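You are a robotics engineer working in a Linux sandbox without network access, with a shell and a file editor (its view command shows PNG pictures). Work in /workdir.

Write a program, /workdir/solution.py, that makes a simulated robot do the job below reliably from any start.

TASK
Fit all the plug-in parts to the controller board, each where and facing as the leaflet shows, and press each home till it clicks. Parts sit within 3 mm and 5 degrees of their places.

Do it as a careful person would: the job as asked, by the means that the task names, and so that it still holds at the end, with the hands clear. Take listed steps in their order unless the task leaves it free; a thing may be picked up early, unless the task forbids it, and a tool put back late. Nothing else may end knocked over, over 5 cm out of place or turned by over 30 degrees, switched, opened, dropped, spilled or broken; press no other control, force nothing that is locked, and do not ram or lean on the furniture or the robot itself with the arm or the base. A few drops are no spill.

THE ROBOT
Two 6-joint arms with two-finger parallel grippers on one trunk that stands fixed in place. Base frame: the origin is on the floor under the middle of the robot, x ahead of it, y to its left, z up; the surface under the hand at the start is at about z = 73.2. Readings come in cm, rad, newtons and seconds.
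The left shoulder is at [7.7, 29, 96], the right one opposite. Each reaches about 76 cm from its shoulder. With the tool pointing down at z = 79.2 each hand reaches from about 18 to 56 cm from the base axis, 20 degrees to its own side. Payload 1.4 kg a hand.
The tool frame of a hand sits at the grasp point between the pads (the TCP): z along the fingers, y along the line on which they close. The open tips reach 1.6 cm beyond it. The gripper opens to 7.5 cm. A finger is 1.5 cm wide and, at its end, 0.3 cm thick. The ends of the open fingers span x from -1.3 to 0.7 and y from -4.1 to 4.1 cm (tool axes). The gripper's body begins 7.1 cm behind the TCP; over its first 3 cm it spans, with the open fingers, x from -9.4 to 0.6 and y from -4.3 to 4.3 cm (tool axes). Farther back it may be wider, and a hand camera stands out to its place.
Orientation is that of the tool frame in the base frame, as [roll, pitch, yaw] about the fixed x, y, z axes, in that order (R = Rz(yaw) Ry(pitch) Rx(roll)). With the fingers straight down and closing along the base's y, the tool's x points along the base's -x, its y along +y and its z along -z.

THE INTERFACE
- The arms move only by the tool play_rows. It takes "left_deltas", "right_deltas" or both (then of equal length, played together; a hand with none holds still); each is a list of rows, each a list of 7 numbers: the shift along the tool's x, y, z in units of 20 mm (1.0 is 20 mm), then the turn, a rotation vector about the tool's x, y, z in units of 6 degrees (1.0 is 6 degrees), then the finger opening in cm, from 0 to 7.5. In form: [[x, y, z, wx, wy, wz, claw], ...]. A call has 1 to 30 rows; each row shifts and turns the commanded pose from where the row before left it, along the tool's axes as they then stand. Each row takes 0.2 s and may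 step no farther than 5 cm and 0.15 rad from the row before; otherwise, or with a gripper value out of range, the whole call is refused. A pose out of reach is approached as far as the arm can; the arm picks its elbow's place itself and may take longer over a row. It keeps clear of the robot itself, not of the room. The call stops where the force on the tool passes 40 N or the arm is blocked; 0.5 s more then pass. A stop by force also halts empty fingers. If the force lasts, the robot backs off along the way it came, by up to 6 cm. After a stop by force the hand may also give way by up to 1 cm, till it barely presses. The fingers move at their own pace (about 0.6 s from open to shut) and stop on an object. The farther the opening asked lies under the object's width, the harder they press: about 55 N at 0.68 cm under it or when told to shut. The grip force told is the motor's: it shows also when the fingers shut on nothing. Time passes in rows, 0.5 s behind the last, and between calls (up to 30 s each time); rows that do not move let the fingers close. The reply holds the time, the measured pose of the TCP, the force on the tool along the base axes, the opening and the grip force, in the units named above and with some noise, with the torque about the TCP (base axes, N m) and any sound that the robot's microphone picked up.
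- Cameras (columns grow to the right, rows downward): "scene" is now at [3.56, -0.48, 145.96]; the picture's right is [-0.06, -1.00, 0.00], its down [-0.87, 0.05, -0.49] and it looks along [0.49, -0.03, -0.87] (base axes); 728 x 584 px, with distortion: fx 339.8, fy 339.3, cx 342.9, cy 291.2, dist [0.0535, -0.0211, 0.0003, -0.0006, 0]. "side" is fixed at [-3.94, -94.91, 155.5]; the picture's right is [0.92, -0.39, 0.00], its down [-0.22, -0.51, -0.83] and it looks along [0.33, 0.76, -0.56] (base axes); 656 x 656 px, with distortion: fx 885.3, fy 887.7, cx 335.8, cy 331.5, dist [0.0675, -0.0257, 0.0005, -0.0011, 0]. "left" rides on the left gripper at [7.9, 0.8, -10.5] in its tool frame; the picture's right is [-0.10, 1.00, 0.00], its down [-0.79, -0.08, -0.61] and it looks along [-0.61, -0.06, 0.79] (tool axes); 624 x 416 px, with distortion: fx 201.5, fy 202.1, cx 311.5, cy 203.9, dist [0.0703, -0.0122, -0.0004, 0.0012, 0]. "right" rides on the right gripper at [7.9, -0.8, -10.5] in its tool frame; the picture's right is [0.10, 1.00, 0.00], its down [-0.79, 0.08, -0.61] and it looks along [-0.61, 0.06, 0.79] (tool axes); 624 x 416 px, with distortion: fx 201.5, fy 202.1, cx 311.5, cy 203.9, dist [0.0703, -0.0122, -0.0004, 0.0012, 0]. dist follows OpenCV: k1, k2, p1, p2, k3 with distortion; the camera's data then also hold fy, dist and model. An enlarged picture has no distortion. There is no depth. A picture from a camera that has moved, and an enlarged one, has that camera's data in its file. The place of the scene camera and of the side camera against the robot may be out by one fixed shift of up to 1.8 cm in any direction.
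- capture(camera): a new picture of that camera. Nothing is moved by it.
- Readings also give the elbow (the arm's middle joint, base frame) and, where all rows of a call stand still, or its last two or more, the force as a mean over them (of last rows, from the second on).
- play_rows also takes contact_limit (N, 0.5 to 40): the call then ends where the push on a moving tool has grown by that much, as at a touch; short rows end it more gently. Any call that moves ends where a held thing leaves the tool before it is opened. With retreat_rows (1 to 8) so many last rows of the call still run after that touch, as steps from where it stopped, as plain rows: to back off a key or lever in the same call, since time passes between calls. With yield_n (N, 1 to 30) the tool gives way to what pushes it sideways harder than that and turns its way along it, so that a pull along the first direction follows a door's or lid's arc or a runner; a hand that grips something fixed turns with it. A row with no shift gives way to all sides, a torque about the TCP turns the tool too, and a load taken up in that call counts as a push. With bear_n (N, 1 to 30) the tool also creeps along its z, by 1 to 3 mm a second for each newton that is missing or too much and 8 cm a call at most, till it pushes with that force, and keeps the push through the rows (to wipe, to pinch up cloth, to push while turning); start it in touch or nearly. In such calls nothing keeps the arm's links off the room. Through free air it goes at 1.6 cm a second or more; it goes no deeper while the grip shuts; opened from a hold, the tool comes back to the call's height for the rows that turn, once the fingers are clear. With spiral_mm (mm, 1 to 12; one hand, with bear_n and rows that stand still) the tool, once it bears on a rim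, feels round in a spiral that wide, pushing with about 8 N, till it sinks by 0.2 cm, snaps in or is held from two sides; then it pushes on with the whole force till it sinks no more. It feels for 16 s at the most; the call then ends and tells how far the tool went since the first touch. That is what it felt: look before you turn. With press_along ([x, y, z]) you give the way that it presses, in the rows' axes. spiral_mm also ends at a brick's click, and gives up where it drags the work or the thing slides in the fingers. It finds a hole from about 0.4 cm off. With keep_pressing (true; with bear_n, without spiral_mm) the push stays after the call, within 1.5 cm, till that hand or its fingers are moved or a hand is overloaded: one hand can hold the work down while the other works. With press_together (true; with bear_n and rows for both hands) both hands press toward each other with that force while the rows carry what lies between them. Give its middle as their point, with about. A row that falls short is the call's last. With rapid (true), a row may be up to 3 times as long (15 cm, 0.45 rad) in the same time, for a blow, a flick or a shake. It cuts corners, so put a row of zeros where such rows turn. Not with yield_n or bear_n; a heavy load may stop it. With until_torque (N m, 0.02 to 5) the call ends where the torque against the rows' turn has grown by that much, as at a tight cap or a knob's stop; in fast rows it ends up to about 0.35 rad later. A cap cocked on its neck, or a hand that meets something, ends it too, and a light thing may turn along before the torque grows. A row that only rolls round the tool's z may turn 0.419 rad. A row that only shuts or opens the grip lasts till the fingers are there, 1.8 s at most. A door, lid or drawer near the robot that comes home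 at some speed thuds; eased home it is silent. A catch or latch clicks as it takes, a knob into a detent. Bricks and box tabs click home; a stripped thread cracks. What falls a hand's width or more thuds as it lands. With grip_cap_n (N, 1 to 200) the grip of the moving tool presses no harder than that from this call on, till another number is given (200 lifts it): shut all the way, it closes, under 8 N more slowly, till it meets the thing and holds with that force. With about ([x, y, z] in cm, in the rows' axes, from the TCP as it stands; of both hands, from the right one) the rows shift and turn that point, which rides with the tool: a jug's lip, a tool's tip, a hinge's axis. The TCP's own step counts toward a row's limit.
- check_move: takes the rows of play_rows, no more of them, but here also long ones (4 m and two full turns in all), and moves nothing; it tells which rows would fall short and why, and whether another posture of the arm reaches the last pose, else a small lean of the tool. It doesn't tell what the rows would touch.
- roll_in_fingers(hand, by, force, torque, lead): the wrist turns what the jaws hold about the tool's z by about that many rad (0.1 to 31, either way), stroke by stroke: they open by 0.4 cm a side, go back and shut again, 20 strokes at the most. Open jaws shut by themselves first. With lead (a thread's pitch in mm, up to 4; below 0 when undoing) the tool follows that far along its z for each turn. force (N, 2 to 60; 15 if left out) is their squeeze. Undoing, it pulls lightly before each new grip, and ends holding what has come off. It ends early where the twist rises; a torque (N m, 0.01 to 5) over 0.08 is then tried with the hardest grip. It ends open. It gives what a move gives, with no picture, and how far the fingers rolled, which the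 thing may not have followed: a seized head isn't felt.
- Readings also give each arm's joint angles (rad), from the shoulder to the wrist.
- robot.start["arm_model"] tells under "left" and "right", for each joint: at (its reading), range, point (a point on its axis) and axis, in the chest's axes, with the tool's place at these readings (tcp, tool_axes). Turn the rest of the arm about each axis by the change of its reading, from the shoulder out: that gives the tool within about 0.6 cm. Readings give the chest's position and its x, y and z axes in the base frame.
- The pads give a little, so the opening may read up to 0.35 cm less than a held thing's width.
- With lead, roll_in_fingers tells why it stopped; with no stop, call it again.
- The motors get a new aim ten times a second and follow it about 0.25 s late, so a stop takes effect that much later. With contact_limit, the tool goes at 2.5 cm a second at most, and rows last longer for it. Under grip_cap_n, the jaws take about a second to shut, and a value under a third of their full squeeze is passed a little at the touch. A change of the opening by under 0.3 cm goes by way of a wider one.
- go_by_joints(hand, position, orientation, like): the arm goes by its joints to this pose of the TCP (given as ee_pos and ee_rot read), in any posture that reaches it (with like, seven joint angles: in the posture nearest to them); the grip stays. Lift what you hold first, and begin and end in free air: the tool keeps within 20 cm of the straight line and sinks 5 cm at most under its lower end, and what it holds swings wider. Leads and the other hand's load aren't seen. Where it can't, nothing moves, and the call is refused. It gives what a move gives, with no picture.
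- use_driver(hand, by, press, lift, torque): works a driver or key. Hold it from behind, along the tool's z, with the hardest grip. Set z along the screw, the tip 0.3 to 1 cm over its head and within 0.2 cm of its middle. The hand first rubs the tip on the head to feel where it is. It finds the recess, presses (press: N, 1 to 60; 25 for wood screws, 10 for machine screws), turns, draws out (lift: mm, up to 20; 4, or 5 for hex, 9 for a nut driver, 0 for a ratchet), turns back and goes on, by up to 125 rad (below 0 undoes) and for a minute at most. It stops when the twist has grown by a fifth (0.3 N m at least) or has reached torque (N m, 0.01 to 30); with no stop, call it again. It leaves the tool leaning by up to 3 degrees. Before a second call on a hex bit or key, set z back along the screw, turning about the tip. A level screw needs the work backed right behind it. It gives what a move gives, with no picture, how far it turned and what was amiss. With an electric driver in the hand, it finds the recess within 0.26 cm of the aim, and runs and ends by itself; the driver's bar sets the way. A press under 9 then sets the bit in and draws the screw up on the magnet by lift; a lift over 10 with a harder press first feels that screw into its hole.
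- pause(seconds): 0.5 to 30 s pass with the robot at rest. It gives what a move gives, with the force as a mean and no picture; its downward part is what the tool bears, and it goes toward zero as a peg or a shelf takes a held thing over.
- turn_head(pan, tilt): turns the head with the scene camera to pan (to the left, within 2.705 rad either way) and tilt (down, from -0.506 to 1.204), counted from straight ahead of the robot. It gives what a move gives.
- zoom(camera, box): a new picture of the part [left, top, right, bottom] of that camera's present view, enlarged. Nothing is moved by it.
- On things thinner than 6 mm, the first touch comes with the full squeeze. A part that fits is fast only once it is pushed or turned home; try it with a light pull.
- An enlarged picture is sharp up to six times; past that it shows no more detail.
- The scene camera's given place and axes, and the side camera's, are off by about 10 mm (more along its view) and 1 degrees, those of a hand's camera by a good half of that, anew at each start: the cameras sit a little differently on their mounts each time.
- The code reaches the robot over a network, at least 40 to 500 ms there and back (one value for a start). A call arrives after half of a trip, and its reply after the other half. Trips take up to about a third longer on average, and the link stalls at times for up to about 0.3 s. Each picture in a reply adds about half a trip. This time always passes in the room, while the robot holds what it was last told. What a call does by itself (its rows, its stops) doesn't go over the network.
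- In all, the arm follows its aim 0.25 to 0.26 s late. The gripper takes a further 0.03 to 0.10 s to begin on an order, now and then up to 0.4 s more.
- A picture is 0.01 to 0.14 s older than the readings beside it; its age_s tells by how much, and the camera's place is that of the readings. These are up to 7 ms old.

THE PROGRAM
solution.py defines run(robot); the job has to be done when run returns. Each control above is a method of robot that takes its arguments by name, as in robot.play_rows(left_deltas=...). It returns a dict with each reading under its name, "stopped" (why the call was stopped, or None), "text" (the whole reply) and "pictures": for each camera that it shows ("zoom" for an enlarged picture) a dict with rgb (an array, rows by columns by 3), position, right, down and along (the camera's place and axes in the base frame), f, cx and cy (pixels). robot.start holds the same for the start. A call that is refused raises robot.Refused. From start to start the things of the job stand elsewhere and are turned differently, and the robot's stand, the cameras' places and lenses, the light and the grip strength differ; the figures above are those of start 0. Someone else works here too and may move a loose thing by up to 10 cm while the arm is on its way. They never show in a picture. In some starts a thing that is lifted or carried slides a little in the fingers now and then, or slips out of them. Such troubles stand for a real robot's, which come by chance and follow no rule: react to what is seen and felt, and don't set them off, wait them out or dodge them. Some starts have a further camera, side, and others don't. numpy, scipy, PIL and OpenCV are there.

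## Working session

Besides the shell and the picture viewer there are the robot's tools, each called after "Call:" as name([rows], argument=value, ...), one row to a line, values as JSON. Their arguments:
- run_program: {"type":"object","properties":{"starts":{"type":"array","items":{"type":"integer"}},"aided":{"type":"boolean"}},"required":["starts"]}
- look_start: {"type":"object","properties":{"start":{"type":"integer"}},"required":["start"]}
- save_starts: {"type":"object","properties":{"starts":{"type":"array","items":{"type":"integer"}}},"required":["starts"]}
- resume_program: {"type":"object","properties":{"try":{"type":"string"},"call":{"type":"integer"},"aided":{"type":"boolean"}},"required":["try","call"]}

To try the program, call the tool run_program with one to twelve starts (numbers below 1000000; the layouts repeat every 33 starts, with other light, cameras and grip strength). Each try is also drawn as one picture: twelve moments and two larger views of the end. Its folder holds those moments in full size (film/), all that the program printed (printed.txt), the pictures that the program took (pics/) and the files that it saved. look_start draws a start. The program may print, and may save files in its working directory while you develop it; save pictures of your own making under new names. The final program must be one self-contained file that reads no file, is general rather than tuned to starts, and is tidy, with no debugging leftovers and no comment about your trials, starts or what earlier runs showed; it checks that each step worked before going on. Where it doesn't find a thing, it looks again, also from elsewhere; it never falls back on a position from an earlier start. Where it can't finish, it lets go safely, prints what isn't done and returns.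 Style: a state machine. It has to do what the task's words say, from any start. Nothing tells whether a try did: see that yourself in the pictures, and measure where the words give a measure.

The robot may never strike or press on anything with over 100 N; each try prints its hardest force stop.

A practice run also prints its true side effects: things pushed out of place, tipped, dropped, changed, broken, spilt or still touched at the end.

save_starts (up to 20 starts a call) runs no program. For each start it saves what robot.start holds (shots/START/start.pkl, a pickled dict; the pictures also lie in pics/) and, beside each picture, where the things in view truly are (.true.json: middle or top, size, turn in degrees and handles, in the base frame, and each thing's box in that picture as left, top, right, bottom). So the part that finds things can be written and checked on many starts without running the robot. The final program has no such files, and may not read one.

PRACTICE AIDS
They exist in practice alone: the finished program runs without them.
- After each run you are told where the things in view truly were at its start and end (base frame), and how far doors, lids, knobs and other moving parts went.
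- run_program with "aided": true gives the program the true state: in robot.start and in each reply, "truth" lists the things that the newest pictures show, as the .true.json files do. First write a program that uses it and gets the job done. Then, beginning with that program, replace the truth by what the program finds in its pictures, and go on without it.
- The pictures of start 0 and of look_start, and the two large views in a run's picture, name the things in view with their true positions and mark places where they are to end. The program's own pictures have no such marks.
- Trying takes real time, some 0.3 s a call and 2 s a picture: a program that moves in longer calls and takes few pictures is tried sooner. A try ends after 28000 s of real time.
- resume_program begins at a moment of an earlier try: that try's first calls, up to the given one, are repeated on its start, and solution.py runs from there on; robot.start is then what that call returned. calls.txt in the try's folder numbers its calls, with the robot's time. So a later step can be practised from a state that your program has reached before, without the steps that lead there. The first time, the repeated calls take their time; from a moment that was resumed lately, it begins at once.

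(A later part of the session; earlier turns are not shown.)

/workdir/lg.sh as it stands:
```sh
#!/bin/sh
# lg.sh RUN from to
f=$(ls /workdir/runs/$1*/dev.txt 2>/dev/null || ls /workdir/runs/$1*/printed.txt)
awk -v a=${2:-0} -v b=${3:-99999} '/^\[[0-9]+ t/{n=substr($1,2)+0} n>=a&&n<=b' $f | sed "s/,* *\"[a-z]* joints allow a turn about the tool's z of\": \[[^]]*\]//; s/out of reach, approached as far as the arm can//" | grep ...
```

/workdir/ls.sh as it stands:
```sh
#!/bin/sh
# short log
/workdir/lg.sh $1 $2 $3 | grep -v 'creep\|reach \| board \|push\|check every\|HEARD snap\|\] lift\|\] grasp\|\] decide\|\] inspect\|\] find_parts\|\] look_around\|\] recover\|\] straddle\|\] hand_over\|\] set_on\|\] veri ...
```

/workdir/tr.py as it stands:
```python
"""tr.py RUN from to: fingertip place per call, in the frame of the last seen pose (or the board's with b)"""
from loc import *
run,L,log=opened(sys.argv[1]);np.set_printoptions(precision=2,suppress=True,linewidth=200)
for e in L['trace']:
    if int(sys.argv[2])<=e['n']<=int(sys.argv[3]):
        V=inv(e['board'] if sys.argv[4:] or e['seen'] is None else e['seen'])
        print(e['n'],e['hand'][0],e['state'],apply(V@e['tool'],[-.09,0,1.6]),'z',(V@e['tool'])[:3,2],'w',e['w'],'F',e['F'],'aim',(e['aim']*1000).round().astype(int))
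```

View /workdir/tmp/m.jpg

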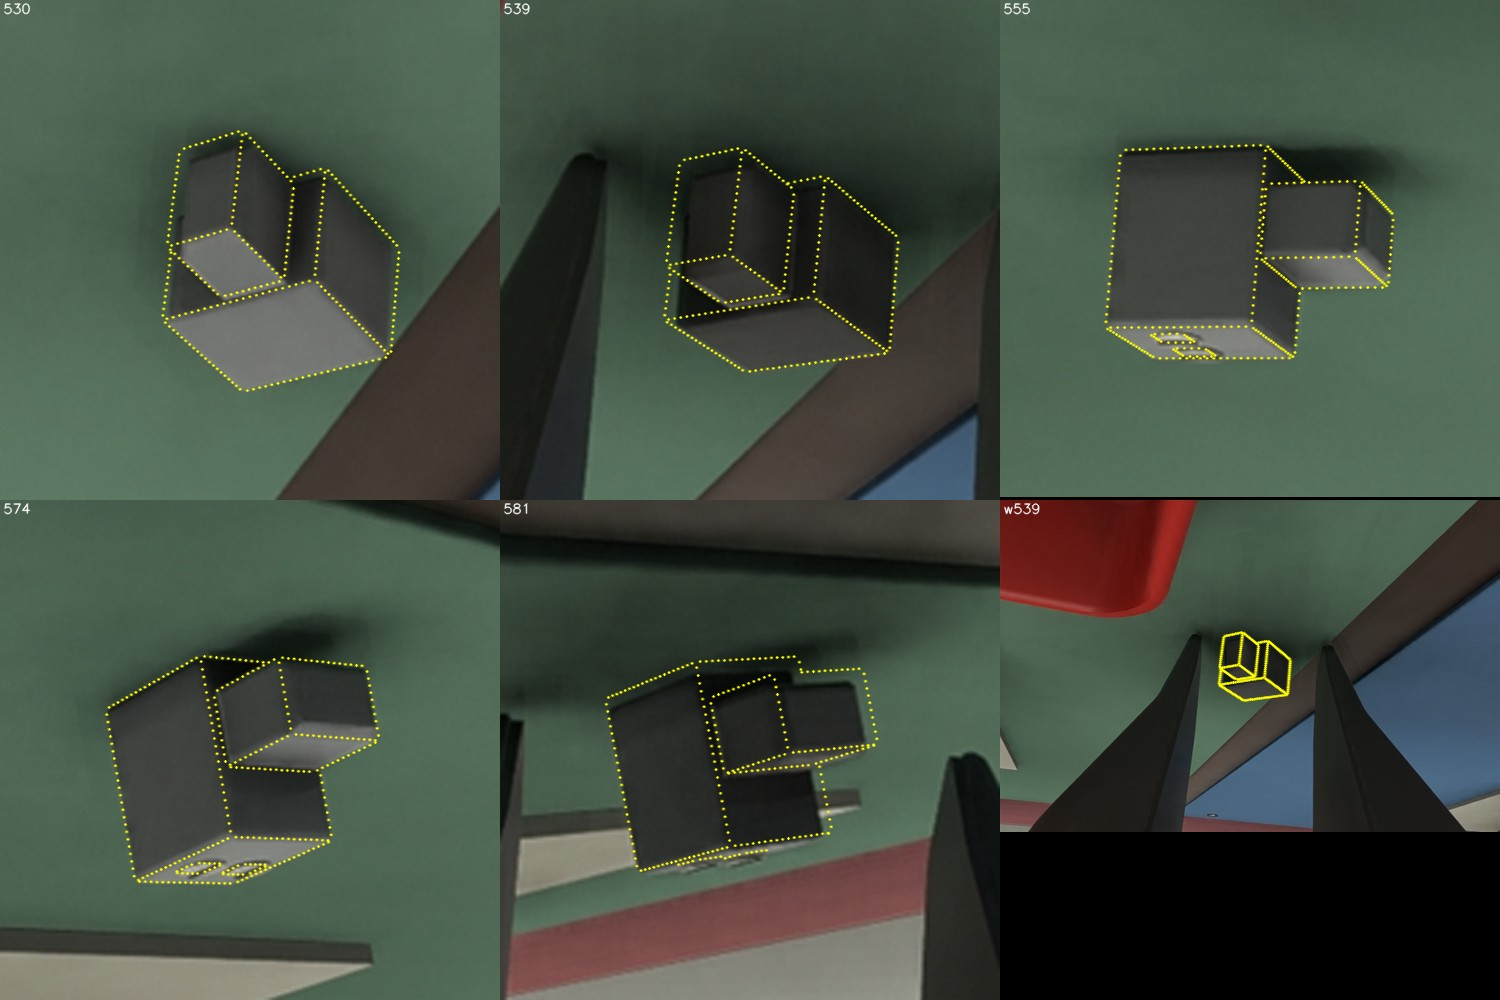

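```bash
cd /workdir && cat src/dev.py tmp/q2.py mkdev.sh; cat src/arms.py
```

```text
"""Development wrapper: logs states, plans and looks; may limit the steps."""
import os,sys,time,pickle,traceback
import job,moves
from job import *
np.set_printoptions(precision=2,suppress=True,linewidth=200)
class Spy:
    def __init__(s,r): s.r=r;s.n=0;s.start=r.start;s.Refused=r.Refused;s.t=0;s.real={};s.truth=None
    def __getattr__(s,k):
        f=getattr(s.r,k)
        def g(**a):
            t0=time.time();rep=f(**a);s.n+=1;s.t=rep.get('t',s.t);s.truth=rep.get('truth') or s.truth;s.real[k]=s.real.get(k,0)+time.time()-t0
            if rep.get('stopped') or rep.get('heard'): print('   #%d'%s.n,k,'STOP',str(rep.get('stopped'))[:90],'HEARD',rep.get('heard'))
            extra=[x for x in rep if x not in KNOWN and not x.startswith(('left_','right_')) and 'times' not in x and 'allow a turn' not in x and 'stopped in' not in x]
            if k=='check_move': print('   #%d check'%s.n,rep['text'][:120])
            elif extra: print('   #%d extra'%s.n,{x:rep[x] for x in extra})
            return rep
        return g
KNOWN={'truth','stops so far','stopped','text','t','chest position','chest axes','head pan, tilt','pictures','taken','heard'}
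def gs(g):
    f=int(g.family[0]);ph=(f%48//2)*15;ph-=360*(ph>180)
    return '%s%+d%s tip%s'%('xyz?d'[f//48],ph,'-+'[f%2],apply(g.G[0],[-.09,0,1.6]).round(2).tolist())
def ps(p):
    if not np.isfinite(p.cost): return 'NONE'
    return '%.1f %s %s %s'%(p.cost,p.arm.hand[0],gs(p.grasp),p.action)+(' > '+gs(p.taken)+' gap %.2f %.1f'%tuple(gripper_gaps(p.grasp,p.taken,P)[0,0] for P in (TIP_POINTS,BODY_POINTS)) if p.action=='pass' else '')+(' %s'%(p.T[:3,3].round()) if p.action!='fit' else '')
def pe(a,b,c=np.zeros(3)):
    e=pose_error(a,b,c);return '%s %s'%(np.degrees(e[:3]).round(1),e[3:])
LOG=[]
def wrap_fn(owner,name,after,before=None):
    f=getattr(owner,name)
    def g(*a,**k):
        pre=before(*a,**k) if before else None
        r=f(*a,**k);after(r,pre,*a,**k);return r
    g.__name__=name;setattr(owner,name,g)
def main(robot,skip=(),clear=True,only_clear=False,limit=2400):
    import ctypes;libc=ctypes.CDLL('libc.so.6');libc.mallopt(-3,1<<21);libc.mallopt(-1,1<<24)
    cv2.setNumThreads(1);out=sys.stdout;sys.stdout=open('dev.txt','w',buffering=1)
    spy=Spy(robot);J=Job(spy);J.given_up=set(skip);t0=time.time();c0=time.process_time()
    if not clear:
        for p in J.loose: p.moves=6
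    def look(r,pre,arm,*a,**k):
        r.n=spy.n;LOG.append(dict(n=spy.n,hand=arm.hand,camera=arm.camera(),mount=arm.camera_on_tool(),width=arm.width,gains=arm.gains,state=J.now,kind=J.part and J.part.kind.name,T=J.part and J.part.T,C=J.hold and J.hold.C,grasp=J.hold and J.hold.grasp,seen=J.seen,seat=J.plan and J.plan.T,fitted=list(J.fitted),others=[(p.kind.name,p.T) for p in J.others(J.part)]))
    wrap_fn(Arm,'look',look)
    def see(r,pre,h,p): print('   #%d hold %.2f w%.2f'%(spy.n,h.support,h.arm.width),pe(h.arm.camera_on_tool()@h.C,h.arm.camera_on_tool()@pre,h.grasp.contact[0]));LOG[-1]['C2']=h.C
    wrap_fn(Hold,'see',see,lambda h,p:h.C)
    def loc(r,pre,arm,part,*a): print('   #%d locate %.2f'%(spy.n,part.score),None if r is None else pe(r,part.T,part.model.centre));LOG[-1]['found']=r
    wrap_fn(job,'locate',loc)
    def bd(r,pre,m,p,C,place,reach): print('   #%d board %.2f'%(spy.n,r.support),pe(r.T,C,place));LOG[-1]['board']=r.T
    wrap_fn(job,'board_in',bd)
    def force(arm): return np.array(arm.reply.get(arm.hand+'_mean force',arm.reply[arm.hand+'_force'])).round()
    shift=[np.zeros(3)]
    def true_off(mid):
        if not spy.truth: return ''
        t=min(spy.truth,key=lambda t:np.linalg.norm(np.array(t['centre'])-mid));return np.array(t['centre']),t
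    def ps_in(r,pre,p,C,h,reach): print('   #%d passed %.2f'%(spy.n,r.support),pe(r.T,C,h.part.model.centre));LOG[-1]['got']=r.T
    wrap_fn(job,'passed_in',ps_in);wrap_fn(job,'way_apart',lambda r,pre,g,t:(r is None or r@g.tool[:3,2]>-.99) and print('   APART',None if r is None else r@g.tool[:3,:3]))
    def off(p,*a,**k):
        h=J.hold;r=inv(J.seen)@h.T;raw=inv(J.seen)@h.arm.camera()@h.C;tr='';m=J.part.model.centre
        if spy.truth:
            c,t=true_off(apply(h.T,m));d=apply(inv(J.plan.T),c+shift[0])-apply(raw,m);way=inv(J.seen)[:3,:3]@h.arm.camera()[:3,:3]@h.sight_line
            tr='true-raw %s e~%.2f'%(d,d[2]/way[2])
        print('      off' if p is None else '      TOUCH %.2f'%p,r[:3,3]-[0,0,J.part.kind.depth],np.degrees(rotvec(r)).round(1),'F',force(h.arm),'e %.2f'%h.error,tr)
    wrap_fn(Job,'sight',lambda r,pre,J,reach:(reach>.5) and off(None));wrap_fn(Hold,'touches',off)
    wrap_fn(Job,'plan_pick',lambda r,pre,*a:print('   plan',ps(r)))
    wrap_fn(Planner,'carry_on',lambda r,pre,*a:print('   next',ps(r)))
    wrap_fn(Arm,'reach',lambda r,pre,arm,goal,within=np.inf,**k:within<9 and print('   reach %d calls'%(spy.n-pre),(inv(goal)@arm.tool)[:3,3]),lambda *a,**k:spy.n)
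    wrap_fn(Arm,'creep',lambda r,pre,*a:a[2]>3 and print('   creep',r,spy.n-pre),lambda *a:spy.n)
    wrap_fn(Arm,'jump',lambda r,pre,arm,aim:J.now!='begin' and np.abs(aim-PARK).max()>.01 and print('   #%d JUMP'%spy.n,pre),lambda arm,aim:((arm.aim-arm.stance.read)*1000).round())
    wrap_fn(Arm,'shut',lambda r,pre,arm,F:F<100 and print('   #%d shut %.2f'%(spy.n,arm.width),arm.reply[arm.hand+'_grasp_force']))
    wrap_fn(Arm,'find_fingers',lambda r,pre,*a:print('   fingers',r))
    wrap_fn(Calibration,'add',lambda r,pre,c,arm,p,got:print('   #%d cal %.2f'%(spy.n,got.support),pre),lambda c,arm,p,got:pe(got.T,inv(arm.camera())@c.board,BOARD.centre))
    def pushed(r,pre,arm,q,point,F,*a):
        if J.now=='loosen': print('   stroke',apply(inv(J.bench.board.T),arm.tool@[0,0,1.2,1]if 0 else apply(arm.tool,[0,0,1.2])),'yaw %.0f'%np.degrees(np.arctan2(arm.tool[1,1],arm.tool[0,1])),'w',arm.width,'tq',arm.reply[arm.hand+'_wrist_torque'][2])
        if J.now=='press': print('   push',F[2],force(arm),'z %.2f'%arm.tool[2,3],arm.sounds)
    wrap_fn(Arm,'push',pushed)
    TRACE=[]
    wrap_fn(Arm,'hear',lambda r,pre,arm,rep:TRACE.append(dict(n=spy.n,hand=arm.hand,tool=arm.tool,q=arm.joints,aim=arm.aim-arm.stance.read,w=arm.width,claw=arm.claw,F=force(arm),state=J.now,seen=J.seen,board=J.bench and J.bench.board.T)))
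    def near(r,pre,*a,**k):
        if J.now in('nestle','verify'): LOG[-1]['got']=r.T
        if J.now=='verify': print('   #%d home %.2f'%(spy.n,r.support),pe(r.T,a[2]))
        if J.now=='nestle': print('   #%d near %.2f'%(spy.n,r.support),'dz %.2f'%clearance(J.planner.relief,J.plan.arm.tool[None],J.plan.arm.claw,TIP_POINTS,0.0)[0])
    wrap_fn(job,'find_near',near)
    for mod in (job,moves): wrap_fn(mod,'turned_round',lambda r,pre,*a:r is not None and print('   #%d TURNED ROUND %.2f'%(spy.n,r.support)))
    wrap_fn(job,'at_height',lambda r,pre,*a:J.now=='nestle' and print('      tip',apply(inv(r)@J.plan.arm.tool,[-.09,0,1.6]),'slid',(r-a[1])[:3,3]))
    state=J.begin
    try:
        while state is not None and spy.t<limit:
            J.now=state.__name__
            if J.now=='approach' and only_clear and J.due: break
            print('[%d t%.0f r%.0f] %s'%(spy.n,spy.t,time.time()-t0,J.now),J.part.kind.name if J.part and J.now!='choose' else '')
            try: state=state()
            except Trouble as e: print('TROUBLE',e);TR.append('%d:%s'%(spy.n,str(e).replace('the ','')));state=J.recover
            if J.now=='calibrate' and 'truth' in robot.start:
                import json;n=int(os.getcwd().split('start')[-1]);c=[t for t in json.load(open('/workdir/shots/%d/pics/000_scene.true.json'%(n%33)))['things'] if 'card' in t['name']][0]['centre']
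                shift[0]=J.bench.board.T[:3,3]-[c[0]-7.3,c[1]-29,75.26];print('   frame',shift[0],np.degrees(np.arctan2(J.bench.board.T[1,0],J.bench.board.T[0,0])))
            if J.now=='find_parts' and spy.n<45:
                for p in J.loose: print('   ',p.kind.name,None if p.T is None else '%s tilt %.0f yaw %.0f score %.2f'%(p.middle.round(1),np.degrees(np.arccos(np.clip(p.T[2,2],-1,1))),np.degrees(np.arctan2(p.T[1,0],p.T[0,0])),p.score))
    except Exception as e: traceback.print_exc(file=sys.stdout);TR.insert(0,'CRASH %r'%e)
    if J.bench: J.bench.view=None
    pickle.dump(dict(trace=TRACE,log=LOG,bench=J.bench,errors=[a.errors for a in J.arms]),open('log.pkl','wb'))
    import resource
    msg='real %.0f cpu %.0f sim %.0f calls %d mem %d fitted %d %s'%(time.time()-t0,time.process_time()-c0,spy.t,spy.n,resource.getrusage(0).ru_maxrss/1000,len(J.fitted),TR)
    print(msg);sys.stdout=out;print(msg[:500])
TR=[]
import sys;sys.path.insert(0,'/workdir/src')
from devlib import *
from job import *
import dev,time
L=pickle.load(open(glob.glob('/workdir/runs/039_start86')[0]+'/log.pkl','rb'));b=L['bench']
class R: start=pickle.load(open('shots/20/start.pkl','rb'))
arms=[Arm(R,h) for h in SIDE];arms[0].partner,arms[1].partner=arms[::-1]
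for a,e in zip(arms,L['errors']): a.errors=e
for e in L['log']:
    if e['kind']: break
for d,yaw in (((0,0,0),0),((1.1,.8,0),-.4),((3,2,0),0.4),((5.4,3,0),1.8)):
  for keep in (1,0):
    p=Part(KINDS[e['kind']]);p.T=e['T'];p.T=shifted(turned(p.T,UP*yaw,p.middle),d)
    others=[Thing(KINDS[k].model,T) for k,T in e['others'] if keep or 'plug' not in k]
    P=Planner(arms,b,p,others,[b.board.T@pose(None,STEPS[10][2])],True)
    t=time.time();a=P.shove();t1=time.time()-t
    print(d,keep,'%.1fs'%t1,dev.ps(P.pick_up()),'|',dev.ps(P.snatch()),'|',dev.ps(a) if a.arm is None or not np.isfinite(a.cost) else '%.1f %s'%(a.cost,a.arm.hand),None if a.arm is None else ((a.T-p.T)[:3,3],(p.T@a.grasp.G[0])[:3,2],(p.T@a.grasp.G[0])[:3,1],a.grasp.width))
#!/bin/sh
# usage: mkdev.sh "args of dev.main"
cat > /workdir/solution.py <<EOT
import sys
sys.path.insert(0,'/workdir/src')
import dev
def run(robot):
    dev.main(robot,$1)
EOT
from things import *

# ---------------------------------------------------------------- an arm: its errors, its moves and its camera

STIFFNESS = np.array([80.0, 80.0, 80.0, 10.0, 10.0, 10.0])
FRICTION_LAG = np.array([0.0085, 0.027, 0.019, 0.02, 0.017, 0.016])
LAG_BIAS = np.array([0.0, -0.004, -0.003, 0.0, 0.0, 0.0])
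FLEX = 0.055
LINK_WEIGHTS = np.array([13.7, 9.8, 4.4, 3.9, 5.9])
HAND_PICTURE = np.array([624, 416])
# An arm's errors: joint offsets, play against the motor's pull, sag per N m, the camera's turn about the TCP, the TCP's shift.
OFFSET, PLAY, SAG, TURN, SHIFT = (slice(a, b) for a, b in ((0, 6), (6, 12), (12, 18), (18, 21), (21, 24)))
ERROR_MEAN = np.concatenate([np.zeros(6), [0.0025, 0.0, 0.0, 0.0, 0.001, 0.0003],
                             [0, 0.0008, 0.0005, 0.004, 0.004, 0], np.zeros(6)])
ERROR_SPREAD = np.concatenate([[0.015, 0.015, 0.02, 0.05, 0.05, 0.06], np.full(6, 0.001),
                               [1e-6, 0.0006, 0.0006, 0.004, 0.004, 1e-6], np.full(3, 0.012), np.full(3, 0.1)])


def gravity_torque(hand, q):
    T, points, axes = arm_chain(hand, q)
    centres = np.vstack([(points[1:4] + points[2:5]) / 2, points[4], apply(T, (-4.4, 0, -9))])
    arm = centres[None] - points[:, None]
    torque = (axes[:, None, 1] * arm[..., 0] - axes[:, None, 0] * arm[..., 1]) * LINK_WEIGHTS / 100
    return np.triu(torque, -1).sum(1)


def point_jacobian(hand, q, point):
    """How a point that rides on the tool (base frame) moves with each joint; 3 x 6."""
    _, points, axes = arm_chain(hand, q)
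    return np.cross(axes, point - points).T


class Stance:
    """What an arm's motors read at one moment, and what they were told."""

    def __init__(self, hand, read, aim):
        self.hand, self.read, self.aim = hand, read, aim
        self.pull = np.tanh((aim - read) / (0.7 * FRICTION_LAG))
        self.load = gravity_torque(hand, read)

    def joints(self, errors):
        give = errors[PLAY] * self.pull + FLEX * (self.aim - self.read)
        return self.read + errors[OFFSET] - give + errors[SAG] * self.load

    def tool(self, errors):
        return forward(self.hand, self.joints(errors)) @ pose(None, errors[SHIFT])


class Arm:
    """One arm. Its joint angles and poses are the true ones, as far as its errors are known."""

    def __init__(self, robot, hand):
        self.robot, self.hand, self.partner = robot, hand, None
        self.errors = ERROR_MEAN.copy()
        self.lag = LAG_BIAS + [-FRICTION_LAG, FRICTION_LAG]
        self.claw, self.adrift, self.sounds = 7.5, False, ""
        self.told = read_pose(robot.start, hand)
        self.aim = inverse(hand, self.told)
        self.hear(robot.start)
        own = robot.start["pictures"][hand]
        self.lens = own["f"], np.array([own["cx"], own["cy"]])
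        self.mount = self.told_mount = inv(self.told) @ Picture.of(own).T
        self.gains = 1.0

    def hear(self, reply):
        self.reply = reply
        self.sounds += str(reply.get("heard", ""))
        coarse, fine = joints_of(reply, self.hand), inverse(self.hand, read_pose(reply, self.hand))
        self.stance = Stance(self.hand, fine if np.abs(fine - coarse).max() < 0.004 else coarse, self.aim)
        self.width = reply[self.hand + "_gripper_width"]

    @property
    def joints(self):
        return self.stance.joints(self.errors)

    @property
    def tool(self):
        return self.stance.tool(self.errors)

    def camera_on_tool(self, errors=None):
        return pose(rot((self.errors if errors is None else errors)[TURN])) @ self.mount

    def camera(self, stance=None, errors=None):
        errors = self.errors if errors is None else errors
        return (stance or self.stance).tool(errors) @ self.camera_on_tool(errors)

    def solve(self, T, least_bend=LEAST_BEND):
        return inverse(self.hand, T @ pose(None, -self.errors[SHIFT]), least_bend)

    def body_room(self, q):
        """The room between hand and body at one or many joint angles, truly and as the robot reckons it."""
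        return np.minimum(body_room(self.hand, forward(self.hand, q)) + 1, body_room(self.hand, forward(self.hand, q - self.errors[OFFSET])))

    def motor_angles(self, q):
        return q - self.errors[OFFSET] - self.errors[SAG] * gravity_torque(self.hand, q)

    def load_lag(self, q):
        """How much more than usual the shoulder lags under its load."""
        return 0.002 * (gravity_torque(self.hand, q)[1] - 8.5) * np.eye(6)[1]

    def lead(self, q, way):
        """How far the aim must lie beyond the joints to keep them going the given ways (-1 or 1 each)."""
        return (1 + FLEX) * np.where(way > 0, self.lag[1], self.lag[0]) + (self.errors[PLAY] + self.load_lag(q)) * way

    def rows_to(self, aims, claws):
        """The rows that give the motors these aims."""
        rows, told, last = [], self.told, self.aim
        for aim, opening in zip(aims, claws):
            aim = np.clip(aim, JOINT_LOW + 0.01, JOINT_HIGH - 0.01)
            aim[2] = max(aim[2], 0.12 - FOREARM_BEND)
            n = int((np.abs(aim - last) @ (55, 55, 50, 25, 18, 5)) / 14.5 + np.abs(aim - last).sum() / 1.5) + 1
            n = max(n, int(angle_between(forward(self.hand, aim), told) / 0.36) + 1)
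            for k in range(1, n + 1):
                T = forward(self.hand, last + (aim - last) * k / n)
                step, told = inv(told) @ T, T
                rows.append([*(step[:3, 3] / 2).tolist(), *(rotvec(step) / math.radians(6)).tolist(), float(opening)])
            last = aim
        return rows, last

    def play(self, aims, claw=None, **options):
        """Give the motors these aims, a row each."""
        claws = np.broadcast_to(self.claw if claw is None else claw, len(aims))
        rows, self.aim = self.rows_to(aims, claws)
        self.told, self.claw = forward(self.hand, self.aim), float(claws[-1])
        if any(np.linalg.norm(row[:3]) > 2.45 or np.linalg.norm(row[3:6]) > 1.4 for row in rows):
            options["rapid"] = True
        for k in range(0, len(rows), 30):
            reply = self.robot.play_rows(**{self.hand + "_deltas": rows[k:k + 30]}, **options)
            if reply["stopped"] or "out of reach" in reply["text"]:
                self.halted(reply)
                if reply["stopped"]:
                    self.partner.halted(reply)
                else:
                    self.jump(self.aim + self.lag.mean(0))
                break
            self.hear(reply)

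    def halted(self, reply):
        """Take in that the robot has set the commanded pose to the measured one."""
        self.told, self.aim, self.adrift = read_pose(reply, self.hand), joints_of(reply, self.hand), True
        self.hear(reply)

    def allows(self, path):
        """Whether the robot would let the arm go through these joint angles."""
        aims = [self.motor_angles(q) + self.lead(q, np.sign(q - last)) for last, q in zip([self.joints] + path, path)]
        rows = self.rows_to(aims, [self.claw] * len(path))[0]
        return len(rows) > 30 or "would fall short" not in self.robot.check_move(**{self.hand + "_deltas": rows})["text"]

    def jump(self, aim):
        """Go to an aim by the robot's own planner, if it can; that also puts the commanded pose beyond doubt."""
        T = forward(self.hand, aim)
        try:
            reply = self.robot.go_by_joints(hand=self.hand, position=T[:3, 3].tolist(),
                                            orientation=Rotation.from_matrix(T[:3, :3]).as_euler("xyz").tolist())
        except self.robot.Refused:
            return
        self.aim, self.told, self.adrift = np.array(aim, float), T, False
        self.hear(reply)

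    def move(self, path, claw=None, pace=1.0, rest=1, **options):
        """Go through the joint angles of a path, leading each joint by its friction, and ease to rest."""
        q, aims = self.joints, []
        begin, lead = q, np.clip(self.aim - self.motor_angles(q), *(0.6 * self.lag))
        for goal in path:
            A, B = forward(self.hand, q), forward(self.hand, goal)
            n = int(max(np.linalg.norm(B[:3, 3] - A[:3, 3]) / 4.5, np.abs(goal - q).max() / 0.2) / pace) + 1
            way = np.where(np.abs(goal - q) > 0.002, np.sign(goal - q), 0)
            lead = np.where(way == 0, lead, self.lead(goal, way))
            steps = np.append(np.arange(1, n), n - np.array((0.4, 0.1, 0) if rest and goal is path[-1] else (0,)))
            aims += [self.motor_angles(q + (goal - q) * k / n) + lead for k in steps]
            begin, q = q, goal
        self.play(aims + aims[-1:] * rest, claw, **options)
        self.learn_lag(np.where(np.abs(q - begin) > 0.01, way, 0) * (rest > 0))

    @property
    def strained(self):
        """Whether a joint is farther from its aim than friction explains."""
        return np.any(np.abs(self.aim - self.stance.read - self.lag.mean(0)) > 2.2 * FRICTION_LAG + 0.012)

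    def creep(self, wanted, tries=10):
        """Nudge single joints till wanted(), the change that each still needs, is zero. True if it got there."""
        extra = np.zeros(6)
        for _ in range(tries):
            change, q = wanted(), self.joints
            if not change.any():
                return True
            way = np.sign(change)
            extra = np.where(extra * way > 0, extra, 0)
            easy = self.stance.read + np.clip(self.aim - self.stance.read, *(0.6 * self.lag))
            aim = np.where(way == 0, easy, self.motor_angles(q + change) + self.lead(q, way) + extra)
            self.play([aim, aim])
            extra = np.where((self.joints - q) * way < 0.4 * np.abs(change), extra + 0.0025 * way, 0)
        return not wanted().any()

    def push(self, q, point, force, rows=2):
        """Exert a force (base axes) at a point, about the joint angles q."""
        torque = point_jacobian(self.hand, q, point).T @ np.asarray(force, float) / 100
        aim = self.motor_angles(q) + self.lag.mean(0) + torque / STIFFNESS
        self.play([(self.aim + aim) / 2] + [aim] * rows)

    def slide(self, shift, point, force):
        """Shift the tool while a point that rides on it (tool axes) exerts a force (base axes)."""
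        path = self.line(shifted(self.tool, shift), 0.4)
        way, aims = np.sign(path[-1] - self.joints), []
        for q in path + path[-1:]:
            torque = point_jacobian(self.hand, q, apply(forward(self.hand, q), point)).T @ force / 100
            aims.append(self.motor_angles(q) + self.lead(q, way) + torque / STIFFNESS)
        self.play(aims)

    def reach(self, goal, within=np.inf, **options):
        """Go straight to a tool pose, and make up for a miss of more than so much, with the wrist where it can."""
        def wanted():
            miss, changes = goal[:3, 3] - self.tool[:3, 3], []
            J = point_jacobian(self.hand, self.joints, self.tool[:3, 3])
            for joints in ([], [3, 4], [1, 3, 4], [2, 3, 4], [0, 3, 4]):
                used = J * np.isin(range(6), joints)
                change = np.linalg.solve(used.T @ used + 3 * np.eye(6), used.T @ miss)
                left = np.linalg.norm(miss - J @ change)
                changes.append((left + 10 * np.abs(change).max(), change))
                if left < within and len(joints) < 3:
                    changes = changes[-1:]
                    break
            change = min(changes, key=lambda c: c[0])[1]
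            return np.where(np.abs(change) * np.linalg.norm(J, axis=0) > 0.05, change, 0)

        self.move(self.line(goal), **options)
        if within < np.inf and np.linalg.norm(self.tool[:3, 3] - goal[:3, 3]) > 0.7:
            self.move([self.solve(goal)])
        self.creep(wanted, 3)

    def learn_lag(self, way):
        lag = self.aim - self.stance.read - self.load_lag(self.joints) * way
        for j in np.flatnonzero(way):
            if 0.3 < lag[j] * way[j] / FRICTION_LAG[j] < 2.0:
                self.lag[int(way[j] > 0), j] += 0.15 * (lag[j] - self.lag[int(way[j] > 0), j])

    def line(self, goal, step=1.5):
        """Joint angles along the straight way to a tool pose."""
        start = self.tool
        n = int(max(np.linalg.norm(goal[:3, 3] - start[:3, 3]) / step, angle_between(start, goal) / 0.1)) + 1
        return [self.solve(blend(start, goal, k / n)) for k in range(1, n + 1)]

    def grip(self, claw, rows=3, **options):
        self.play([self.aim] * rows, claw, **options)

    def shut(self, force):
        self.grip(0.0, 4, grip_cap_n=force)

    def holds(self, width, over=0.5):
        """Whether the fingers have stopped on something of about this width."""
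        return max(width - 0.6, 0.25 * width) < self.width < width + over

    def look(self, target=None, zoom=3.0):
        """An enlarged picture of the hand's camera around a point (base frame), with the fingers as blockers."""
        f, centre = self.lens
        if target is not None:
            P = apply(inv(self.camera()), target)
            centre = centre + f * P[:2] / P[2]
        half = HAND_PICTURE / zoom / 2
        centre = np.clip(centre, half, HAND_PICTURE - half)
        frame = np.concatenate([centre - half, centre + half]).round().astype(int).tolist()
        reply = self.robot.zoom(camera=self.hand, box=frame)
        self.sounds += str(reply.get("heard", ""))
        picture = Picture.of(reply["pictures"]["zoom"])
        picture.balance(self.gains)
        self.stance = Stance(self.hand, inverse(self.hand, picture.T @ inv(self.told_mount)), self.aim)
        picture.stance, picture.width = self.stance, self.width
        self.add_fingers(picture)
        return picture

    def add_fingers(self, picture):
        hulls = gripper_hulls(inv(self.camera_on_tool()), picture.width)
        picture.blockers = hulls[:1] + hulls[len(BODY_HULLS):]

    def find_fingers(self, pictures):
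        """Correct the camera's place on the tool by where the open fingers lie in these pictures."""
        ends = np.repeat(FINGER_OUTLINE[:-1], 4, axis=0)
        along = np.repeat(np.diff(FINGER_OUTLINE, axis=0), 4, axis=0)
        outline = ends + along * np.tile((0.15, 0.38, 0.62, 0.85), len(FINGER_OUTLINE) - 1)[:, None]
        V = inv(self.mount)
        sets = []
        for picture in pictures:
            for side in (-1, 1):
                Q = apply(V, outline * (1, side, 1) + (0, side * picture.width / 2, 0))
                t = picture.project(Q + 0.01 * (along * (1, side, 1)) @ V[:3, :3].T) - picture.project(Q)
                sets.append((picture, Q, side * t[:, ::-1] * (-1, 1) / np.linalg.norm(t, axis=1, keepdims=True)))

        def contrast(shifts):
            total = 0.0
            for picture, Q, inward in sets:
                uv = picture.project(Q + shifts[:, None])
                outside, inside = (picture.sample(uv + s * gap * inward) for s in (-1, 1))
                dark = 1 / (1 + (inside.max(-1) / 130) ** 6) / (1 + (np.ptp(inside, axis=-1) / 30) ** 4)
                step = np.linalg.norm(outside - inside, axis=-1)
                total = total + (dark * step / (step + 40)).mean(1)
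            return total / len(sets)

        shift = np.zeros(3)
        for spans, counts in (((1.4, 1.4, 2.4), (29, 29, 17)), ((0.12, 0.12, 0.36), (9, 9, 13)), ((0.04, 0.04, 0.1), (9, 9, 11))):
            gap = max(1.5, 1.2 * spans[0] / counts[0] * pictures[0].f / 13)
            grid = np.stack(np.meshgrid(*(np.linspace(-s, s, n) for s, n in zip(spans, counts))), -1).reshape(-1, 3)
            scores = contrast(shift + grid)
            shift = shift + grid[np.argmax(scores)]
        self.mount = inv(shifted(V, shift))
        return scores.max(), shift


class Calibration:
    """The board's pose and both arms' errors, fitted to all sights of the board from the hands."""

    def __init__(self, arms, board):
        self.arms, self.first_guess, self.board, self.sights = arms, board, board, []
        self.state = np.zeros(4 + 24 * len(arms))
        self.spread = np.concatenate([(0.015, 1.5, 1.5, 0.3)] + [ERROR_SPREAD] * len(arms))

    def add(self, arm, picture, fitted):
        """Take in the board's fitted pose in a hand's picture."""
        doubt = 4 * np.linalg.inv(fitted.information + 1e-6 * np.eye(6))
        doubt += np.linalg.inv(information(0.0015, 0.035))
        self.sights.append((arm, picture.stance, fitted.T, np.linalg.cholesky(np.linalg.inv(doubt)).T))
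        self.solve()

    def fix_board(self):
        """Keep the board's pose as it is from now on."""
        self.first_guess, self.state[:4], self.spread[:4] = self.board, 0.0, 1e-4

    def solve(self):
        for _ in range(3):
            H = np.diag(1 / self.spread ** 2)
            b = -H @ self.state
            for arm, stance, seen, weight in self.sights:
                miss, J = self.system(arm, stance, seen)
                miss, J = weight @ miss, weight @ J
                trust = 1 / (1 + miss @ miss / 40)
                H += trust * J.T @ J
                b += trust * J.T @ miss
            self.state += np.linalg.solve(H, b)
            self.board = pose(rz(self.state[0]) @ self.first_guess[:3, :3], self.first_guess[:3, 3] + self.state[1:4])
            for k, arm in enumerate(self.arms):
                arm.errors = ERROR_MEAN + self.state[4 + 24 * k:28 + 24 * k]

    def system(self, arm, stance, seen):
        """How far the board is seen from where it is expected, and how that expectation changes with the state."""
        flange, points, axes = arm_chain(arm.hand, stance.joints(arm.errors))
        tool = flange @ pose(None, arm.errors[SHIFT])
        V = inv(tool @ arm.camera_on_tool())
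        centre = apply(self.board, BOARD.centre)

        def turns(axes, points):
            return np.hstack([axes, np.cross(axes, centre - points)]).T

        joints, R = turns(axes, points), tool[:3, :3]
        J = np.zeros((6, len(self.state)))
        J[:, :1] = turns(np.array([[0.0, 0.0, 1.0]]), self.board[:3, 3])
        J[3:, 1:4] = np.eye(3)
        k = 4 + 24 * self.arms.index(arm)
        J[:, k:k + 24] = -np.hstack([joints, -joints * stance.pull, joints * stance.load, turns(R.T, tool[:3, 3]),
                                     np.vstack([np.zeros((3, 3)), R])])
        return pose_error(seen, V @ self.board, BOARD.centre), np.vstack([V[:3, :3] @ J[:3], V[:3, :3] @ J[3:]])
```

```bash
cd /workdir && ./lg.sh 042_start96 190 215 | cut -c1-230 | head -50; echo ------; ./lg.sh 042_start97 885 905 | cut -c1-230 | head -40; echo -----; ./ls.sh 042_start119 130 235 | grep -v extra | cut -c1-200 | head -70
```

```text
[190 t293 r311] straddle blue driver
   #191 check every row is in reach
   reach 5 calls [ 0.72 -0.16  0.7 ]
   reach 5 calls [ 0.52 -0.11  0.38]
[201 t306 r317] grasp blue driver
[202 t308 r318] lift blue driver
[203 t310 r319] inspect blue driver
   #204 hold 0.85 w0.99 [ 0.1 -0.6 -0.1] [-0.22  0.02  0.03]
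[204 t310 r320] decide blue driver
   next 0.8 l x+15- tip[0.17, -0.57, 1.23] fit
[204 t310 r320] align blue driver
TROUBLE the hand doesn't get over the socket
[205 t315 r323] recover blue driver
[211 t326 r330] look_around blue driver
------
[888 t1665 r1365] verify green fuse
   #889 board 0.48 [-0.  -0.1 -0. ] [-0.03 -0.    0.08]
   #889 home 0.87 [-0.1  0.3  0.5] [0.02 0.02 0.02]
Fitted the green fuse (30 A).
[889 t1665 r1369] approach bridge
   plan 4.5 r y-15+ tip[-1.51, 0.0, 3.34] fit
   #892 locate 1.59 [-0.9  0.1  0. ] [-0.07 -0.03 -0.05]
   plan 4.5 r y-15+ tip[-1.51, 0.0, 3.34] fit
[892 t1679 r1375] straddle bridge
   #893 check every row is in reach
   reach 1 calls [ 0.   -0.01  0.15]
   reach 1 calls [0.01 0.04 0.06]
[895 t1684 r1377] grasp bridge
[896 t1686 r1378] lift bridge
[897 t1688 r1379] inspect bridge
   #898 hold 0.76 w3.89 [ 0.  -0.  -0.1] [-0.09 -0.02  0.1 ]
[898 t1688 r1381] decide bridge
   next 2.7 r y-15+ tip[-1.56, 0.03, 3.29] fit
[898 t1688 r1381] align bridge
   #899 play_rows STOP stopped in row 8 (right hand): the held thing left the tool; the commanded pose is now the HEARD None
TROUBLE the hand doesn't get over the socket
[899 t1692 r1383] recover bridge
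[903 t1701 r1387] look_around bridge
-----
 #138 hold 0.85 w1.28 [-0. -0.3 -0. ] [ 0. -0. -0.]
 TOUCH 0.01 [ 0.14 -0.26 -0.31] [-0.4 0.1 -0.1] F [ 2. -1. 4.] e -0.06 
 #149 hold 0.69 w1.28 [ 0. -0.1 0. ] [-0.01 -0.01 0.01]
 TOUCH 0.00 [-0.25 -0.5 -0.02] [-1.1 0.3 -0.1] F [0. 1. 4.] e -0.48 
 #160 hold 0.69 w1.27 [-0. 0.1 -0. ] [ 0. 0.01 -0.01]
 TOUCH 0.30 [-0.01 -0.13 -0.08] [-0.4 0.4 0. ] F [ 2. -1. 4.] e -0.50 
 #168 hold 0.69 w1.27 [-0. 0. 0.1] [-0. -0.01 0. ]
 TOUCH 0.00 [ 0.27 -0.3 -0.37] [-0.1 0.4 -0.4] F [-1. 0. 1.] e -0.50 
 #179 hold 0.69 w1.27 [ 0. 0.1 -0.1] [ 0. 0.01 -0. ]
 TOUCH 0.06 [ 0.15 -0.18 0.02] [-0.4 0.2 0. ] F [-3. 2. 5.] e -0.50 
 #190 hold 0.50 w1.27 [ 0. -0.4 -0. ] [-0.02 -0.01 0.03]
 TOUCH 0.00 [ 0.31 -0.27 -0.63] [-0.6 -0.5 0. ] F [-1. 0. 1.] e -0.50 
 #201 hold 0.50 w1.27 [-0.1 0.4 0.1] [ 0.03 0.01 -0.04]
 TOUCH 0.08 [-0.05 -0.17 0.01] [-0.3 0.7 -0.1] F [-0. -0. 4.] e -0.50 
 #208 hold 0.50 w1.27 [ 0. -0.5 -0. ] [-0.05 0.02 0.06]
 TOUCH 0.00 [ 0.34 -0.36 -0.66] [-0.9 -0.6 -0.1] F [ 1. -2. 2.] e -0.50 
 #219 hold 0.50 w1.27 [ 0. 0.6 -0. ] [ 0.05 -0.02 -0.06]
 TOUCH 0.01 [ 0.26 -0.01 -0.27] [-0. 0.3 -0.1] F [-0. 0. 2.] e -0.50 
 #230 hold 0.50 w1.27 [ 0.1 -0.2 -0. ] [-0.01 -0.01 0.01]
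 TOUCH 0.00 [ 0.25 -0.28 -0.36] [-0.4 0.1 -0.1] F [ 0. -1. 2.] e -0.50 
TROUBLE the blue driver doesn't find its socket
```

```bash
cd /workdir && grep -n "^\[204 " -A6 runs/042_start96/dev.txt | cut -c1-250; python tr.py 042_start96 189 206 b | cut -c1-220; ./lg.sh 042_start119 95 150 | cut -c1-200 | head -60; python tr.py 042_start119 126 168 | cut -c1-200
```

```text
168:[204 t310 r320] decide blue driver
169-   next 0.8 l x+15- tip[0.17, -0.57, 1.23] fit
170:[204 t310 r320] align blue driver
171-TROUBLE the hand doesn't get over the socket
172-[205 t315 r323] recover blue driver
173-[211 t326 r330] look_around blue driver
174-[222 t334 r346] find_parts blue driver
175-[222 t334 r350] choose 
176-[222 t334 r350] approach blue driver
189 l approach [-37.28   5.96   2.64] z [ 0.13  0.18 -0.97] w 3.1 F [0. 1. 2.] aim [ 10   1   9 -19   1  23]
192 l straddle [-36.06   6.93  -0.33] z [ 0.14  0.19 -0.97] w 3.1 F [-5.  0.  2.] aim [  6   3  -6 -32 -40  21]
193 l straddle [-36.08   6.72  -0.41] z [ 0.14  0.19 -0.97] w 3.1 F [ 7.  1. -2.] aim [ -9 -63  14 -26 -39  18]
194 l straddle [-36.03   6.71  -0.42] z [ 0.15  0.19 -0.97] w 3.1 F [ 4.  1. -2.] aim [ -5 -63   7 -25 -33  10]
195 l straddle [-36.     6.79  -0.3 ] z [ 0.15  0.19 -0.97] w 3.1 F [ 6.  1. -2.] aim [ -4 -63   5 -25 -33  11]
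196 l straddle [-35.99   6.78  -0.3 ] z [ 0.15  0.19 -0.97] w 3.1 F [ 2.  0. -3.] aim [ -4 -66   5 -27 -38  10]
197 l straddle [-35.85   6.98  -1.57] z [ 0.15  0.19 -0.97] w 3.1 F [-7.  1.  2.] aim [  9   6 -17 -27 -33  19]
198 l straddle [-35.88   7.47  -1.12] z [ 0.15  0.2  -0.97] w 3.1 F [ 4.  0. -2.] aim [  3 -57  -7 -21 -36  11]
199 l straddle [-35.85   7.27  -1.09] z [ 0.15  0.2  -0.97] w 3.1 F [ 4.  0. -2.] aim [  4 -55  -8  20 -34  13]
200 l straddle [-35.82   7.2   -1.1 ] z [ 0.15  0.19 -0.97] w 3.1 F [ 0. -0. -3.] aim [  3 -58  -8  10 -40   9]
201 l straddle [-35.77   7.15  -1.1 ] z [ 0.15  0.19 -0.97] w 3.1 F [ 1.  0. -1.] aim [  3 -61  -7 -30 -36  10]
202 l grasp [-35.74   7.23  -1.03] z [ 0.15  0.2  -0.97] w 0.99 F [ 2.  0. -0.] aim [  3 -59  -8 -27 -34   9]
203 l lift [-35.68   6.76   1.63] z [ 0.15  0.18 -0.97] w 0.99 F [-1.  0. -3.] aim [  2 -60 -24  21 -14   8]
205 l align [-1.08  2.3   2.27] z [-0.01  0.21 -0.98] w 0.99 F [ 0. -0.  1.] aim [  0  -2  20 -24  23  19]
206 l recover [-0.69  2.87  5.9 ] z [ 0.01  0.23 -0.97] w 0.99 F [-0.  0. -1.] aim [  1 -44  16  10  12  11]
[95 t176 r265] lift blue driver
[96 t178 r266] inspect blue driver
   #97 hold 0.85 w1.29 [ 0.3  1.7 -0.4] [0.12 0.01 0.14]
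[97 t178 r267] decide blue driver
   next 0.6 l y-15+ tip[0.24, -0.01, 1.45] fit
[97 t178 r267] align blue driver
   #99 hold 0.85 w1.29 [ 0.1 -1.4 -0.1] [-0.04 -0.    0.09]
   #99 board 0.48 [-0.4 -0.1  0.1] [0.18 0.31 0.12]
      off [ 0.25 -0.59  1.39] [-0.4 -0.8 -0.6] F [-0.  0.  2.] e -0.06 
[99 t182 r272] set_on blue driver
   reach 1 calls [-0.11  0.   -0.09]
   creep True 2
   #105 hold 0.72 w1.29 [-0.1  1.1  0. ] [ 0.    0.01 -0.01]
   #105 board 0.43 [-0.1  0.2  0.1] [ 0.1  -0.04 -0.03]
      TOUCH 0.01 [ 0.17 -0.25 -0.21] [-0.7  1.2 -0.2] F [ 3. -1.  4.] e -0.06 
   reach 1 calls [ 0.11 -0.11  0.2 ]
   creep True 1
   #111 hold 0.72 w1.29 [-0.1 -0.4  0.1] [0. 0. 0.]
   #111 board 0.44 [-0.1 -0.   0.1] [-0.08  0.05  0.09]
      TOUCH 0.63 [ 0.09 -0.04 -0.15] [-0.1 -0.  -0.5] F [-1.  1.  4.] e -0.08 
[111 t195 r285] press blue driver
   push -14.0 [ 1. -2. 10.] z 78.89 
   #113 play_rows STOP None HEARD snap
   push -19.0 [ 2. -2. 10.] z 78.49 snap
   push -19.0 [ 0. -0. 12.] z 78.45 snap
   push -1.0 [-0. -1.  2.] z 78.45 snap
[118 t204 r291] verify blue driver
   #119 board 0.41 [0.1 0.2 0. ] [ 0.07 -0.11 -0.17]
   #119 home 0.57 [-1.   0.1  0. ] [-0.02 -0.05  0.02]
Fitted the blue driver (Y).
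[119 t204 r293] approach blue driver
   plan 1.3 l y+0+ tip[-0.6, 0.0, 1.32] fit
   #121 locate 1.46 [ 1.   0.5 -0.1] [-0.23  0.14 -0.2 ]
   plan 1.3 l y+0+ tip[-0.6, 0.0, 1.32] fit
[121 t210 r296] straddle blue driver
   #122 check every row is in reach
   reach 2 calls [0.12 0.12 0.15]
   reach 2 calls [0.02 0.11 0.07]
[126 t215 r298] grasp blue driver
[127 t217 r300] lift blue driver
[128 t218 r301] inspect blue driver
   #129 hold 0.85 w1.28 [ 0.   0.8 -0.1] [-0.03 -0.01  0.32]
[129 t218 r302] decide blue driver
   next 0.7 l y+0+ tip[-0.57, 0.01, 1.49] fit
[129 t218 r302] align blue driver
   #132 hold 0.85 w1.28 [-0.   1.   0.1] [ 0.06  0.01 -0.1 ]
   #132 board 0.38 [-0.1 -0.   0.2] [ 0.2   0.43 -0.01]
      off [-0.21 -0.42  1.35] [-0.5  1.3 -0.3] F [0. 0. 2.] e -0.06 
[132 t226 r309] set_on blue driver
   reach 2 calls [ 0.08 -0.04  0.2 ]
   creep True 1
   #138 hold 0.85 w1.28 [-0.  -0.3 -0. ] [ 0. -0. -0.]
   #138 board 0.39 [-0.1  0.1 -0. ] [ 0.04 -0.03 -0.01]
      TOUCH 0.01 [ 0.14 -0.26 -0.31] [-0.4  0.1 -0.1] F [ 2. -1.  4.] e -0.06 
   reach 1 calls [ 0.12 -0.09  0.06]
   creep False 6
   #149 hold 0.69 w1.28 [ 0.  -0.1  0. ] [-0.01 -0.01  0.01]
   #149 board 0.39 [0.  0.1 0. ] [ 0.01 -0.03 -0.06]
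      TOUCH 0.00 [-0.25 -0.5  -0.02] [-1.1  0.3 -0.1] F [0. 1. 4.] e -0.48 
   reach 1 calls [-0.02  0.1  -0.19]
126 l straddle [-0.61  0.11  1.25] z [ 0.01  0.   -1.  ] w 3.44 F [-1.  0.  2.] aim [  1  16   9 -22  18   4]
127 l grasp [-0.58  0.11  1.23] z [ 0.01  0.   -1.  ] w 1.28 F [-1.  0.  2.] aim [  1  16   8 -21  18   4]
128 l lift [-0.51 -0.03  4.81] z [ 0.  0. -1.] w 1.28 F [-0.  0. -3.] aim [  3 -35  -9  10  12   6]
130 l align [-0.48 -0.17  3.65] z [ 0.01 -0.01 -1.  ] w 1.28 F [0. 0. 2.] aim [  6  23  21 -23 -19 -14]
131 l align [-0.46 -0.16  3.63] z [ 0.01 -0.01 -1.  ] w 1.28 F [0. 0. 2.] aim [  5  22  23 -24 -19 -14]
133 l set_on [-0.66 -0.26  2.06] z [ 0.03 -0.01 -1.  ] w 1.28 F [ 1. -1.  2.] aim [-11  22  14 -22 -21  -8]
134 l set_on [-0.57 -0.04  2.29] z [ 0.03  0.   -1.  ] w 1.28 F [ 5. -4. -1.] aim [ -5 -44   5 -16 -12  -9]
135 l set_on [-0.47  0.07  2.25] z [ 0.04  0.   -1.  ] w 1.28 F [-1.  1. -1.] aim [ -5 -23   5 -21 -10  -8]
136 l set_on [-0.54 -0.06  1.76] z [ 0.03 -0.   -1.  ] w 1.28 F [-2. -0.  2.] aim [ -5  37   2  -8 -11  -8]
137 l set_on [-0.57 -0.1   1.66] z [ 0.03 -0.   -1.  ] w 1.28 F [ 2. -1.  4.] aim [ -1  25  19 -12 -19  -1]
139 l set_on [-0.49 -0.05  2.32] z [ 0.03 -0.01 -1.  ] w 1.28 F [ 1. -0. -2.] aim [ -1 -50 -14  21 -11   1]
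140 l set_on [-0.62 -0.1   2.43] z [ 0.03 -0.   -1.  ] w 1.28 F [ 4. -3. -2.] aim [  0 -42  13 -22 -10   1]
141 l set_on [-0.5  -0.    2.41] z [ 0.03  0.   -1.  ] w 1.28 F [ 3. -2. -0.] aim [  0 -22   9 -25 -10   0]
142 l set_on [-0.46  0.06  2.41] z [ 0.03  0.   -1.  ] w 1.28 F [ 2. -3. -0.] aim [  0 -22  11 -25  -9   2]
143 l set_on [-0.46  0.05  2.41] z [ 0.03  0.   -1.  ] w 1.28 F [ 1. -1.  0.] aim [  0 -21  10 -26  -9   2]
144 l set_on [-0.47  0.05  2.42] z [ 0.03  0.   -1.  ] w 1.28 F [ 1. -0. -0.] aim [  0 -21  10 -29  -9   2]
145 l set_on [-0.39  0.29  2.37] z [ 0.04  0.01 -1.  ] w 1.28 F [ 3. -3. -0.] aim [  1 -20   6 -19 -10   1]
146 l set_on [-0.48 -0.02  2.44] z [ 0.03  0.   -1.  ] w 1.28 F [-1.  0. -1.] aim [  0 -19   5  10 -22   0]
147 l set_on [-0.67 -0.38  1.7 ] z [ 0.02 -0.01 -1.  ] w 1.28 F [-2.  1.  3.] aim [ -2  36   0   9 -13   0]
148 l set_on [-0.69 -0.4   1.68] z [ 0.02 -0.02 -1.  ] w 1.28 F [0. 1. 4.] aim [ -1  27  15 -19 -16   0]
150 l set_on [-0.59 -0.14  2.46] z [ 0.02 -0.01 -1.  ] w 1.28 F [ 1. -1. -2.] aim [  1 -50  -8  19 -13   2]
151 l set_on [-0.23  0.09  2.36] z [ 0.03 -0.   -1.  ] w 1.27 F [ 5. -2.  0.] aim [ 11 -20  25 -27  24  16]
152 l set_on [-0.11  0.06  2.33] z [ 0.04 -0.   -1.  ] w 1.27 F [ 2. -1. -0.] aim [  5 -18   5 -20 -18   9]
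153 l set_on [0.04 0.34 2.3 ] z [ 0.04  0.01 -1.  ] w 1.27 F [ 6. -4. -0.] aim [  5 -17   3 -11  20   8]
154 l set_on [0.01 0.27 2.31] z [ 0.04  0.01 -1.  ] w 1.27 F [ 2. -2. -1.] aim [  5 -17   4  20  12   9]
155 l set_on [0.03 0.26 2.32] z [ 0.04  0.01 -1.  ] w 1.27 F [ 2. -2. -1.] aim [  4 -17   4  20  12   9]
156 l set_on [0.04 0.27 2.31] z [ 0.04  0.01 -1.  ] w 1.27 F [ 4. -2.  0.] aim [  5 -18   6  21  23   9]
157 l set_on [-0.15  0.19  2.22] z [ 0.04  0.01 -1.  ] w 1.27 F [ 4. -4. -1.] aim [  5 -17  -1  26  20   9]
158 l set_on [-0.38 -0.07  1.68] z [ 0.02 -0.   -1.  ] w 1.27 F [-7.  5.  3.] aim [ 4 38  2  3  7  9]
159 l set_on [-0.31 -0.1   1.64] z [ 0.02 -0.01 -1.  ] w 1.27 F [ 2. -1.  4.] aim [ -1  27  26 -25 -21   0]
161 l set_on [-0.24  0.36  2.6 ] z [ 0.03  0.   -1.  ] w 1.27 F [-1. -1. -2.] aim [  0 -50   2  16 -11   1]
162 l set_on [-0.15 -0.15  2.09] z [ 0.03 -0.   -1.  ] w 1.27 F [ 7. -6. -2.] aim [  7 -41  13 -19 -18   1]
163 l set_on [-0.03  0.    1.77] z [ 0.03  0.01 -1.  ] w 1.27 F [ 6. -4. -1.] aim [  5 -24   2 -11  24   0]
164 l set_on [-0.1   0.08  1.79] z [ 0.03  0.01 -1.  ] w 1.27 F [ 3. -2. -1.] aim [  5 -20  -1  21  22   1]
165 l set_on [-0.16  0.06  1.8 ] z [ 0.03  0.01 -1.  ] w 1.27 F [ 3. -2. -1.] aim [  5 -20  -1  18  12   2]
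166 l set_on [-0.19 -0.22  1.3 ] z [ 0.02  0.   -1.  ] w 1.27 F [-5.  3.  1.] aim [ 3 35 -4 11 12  1]
167 l set_on [-0.19 -0.19  1.22] z [ 0.02 -0.   -1.  ] w 1.27 F [-1.  0.  1.] aim [ -1  22  22 -16 -17  -1]
```

```bash
cd /workdir && python view.py 042_start119 m.jpg 480 3 w138 w149 w168 138 149 190
```

```text
(no output)
```

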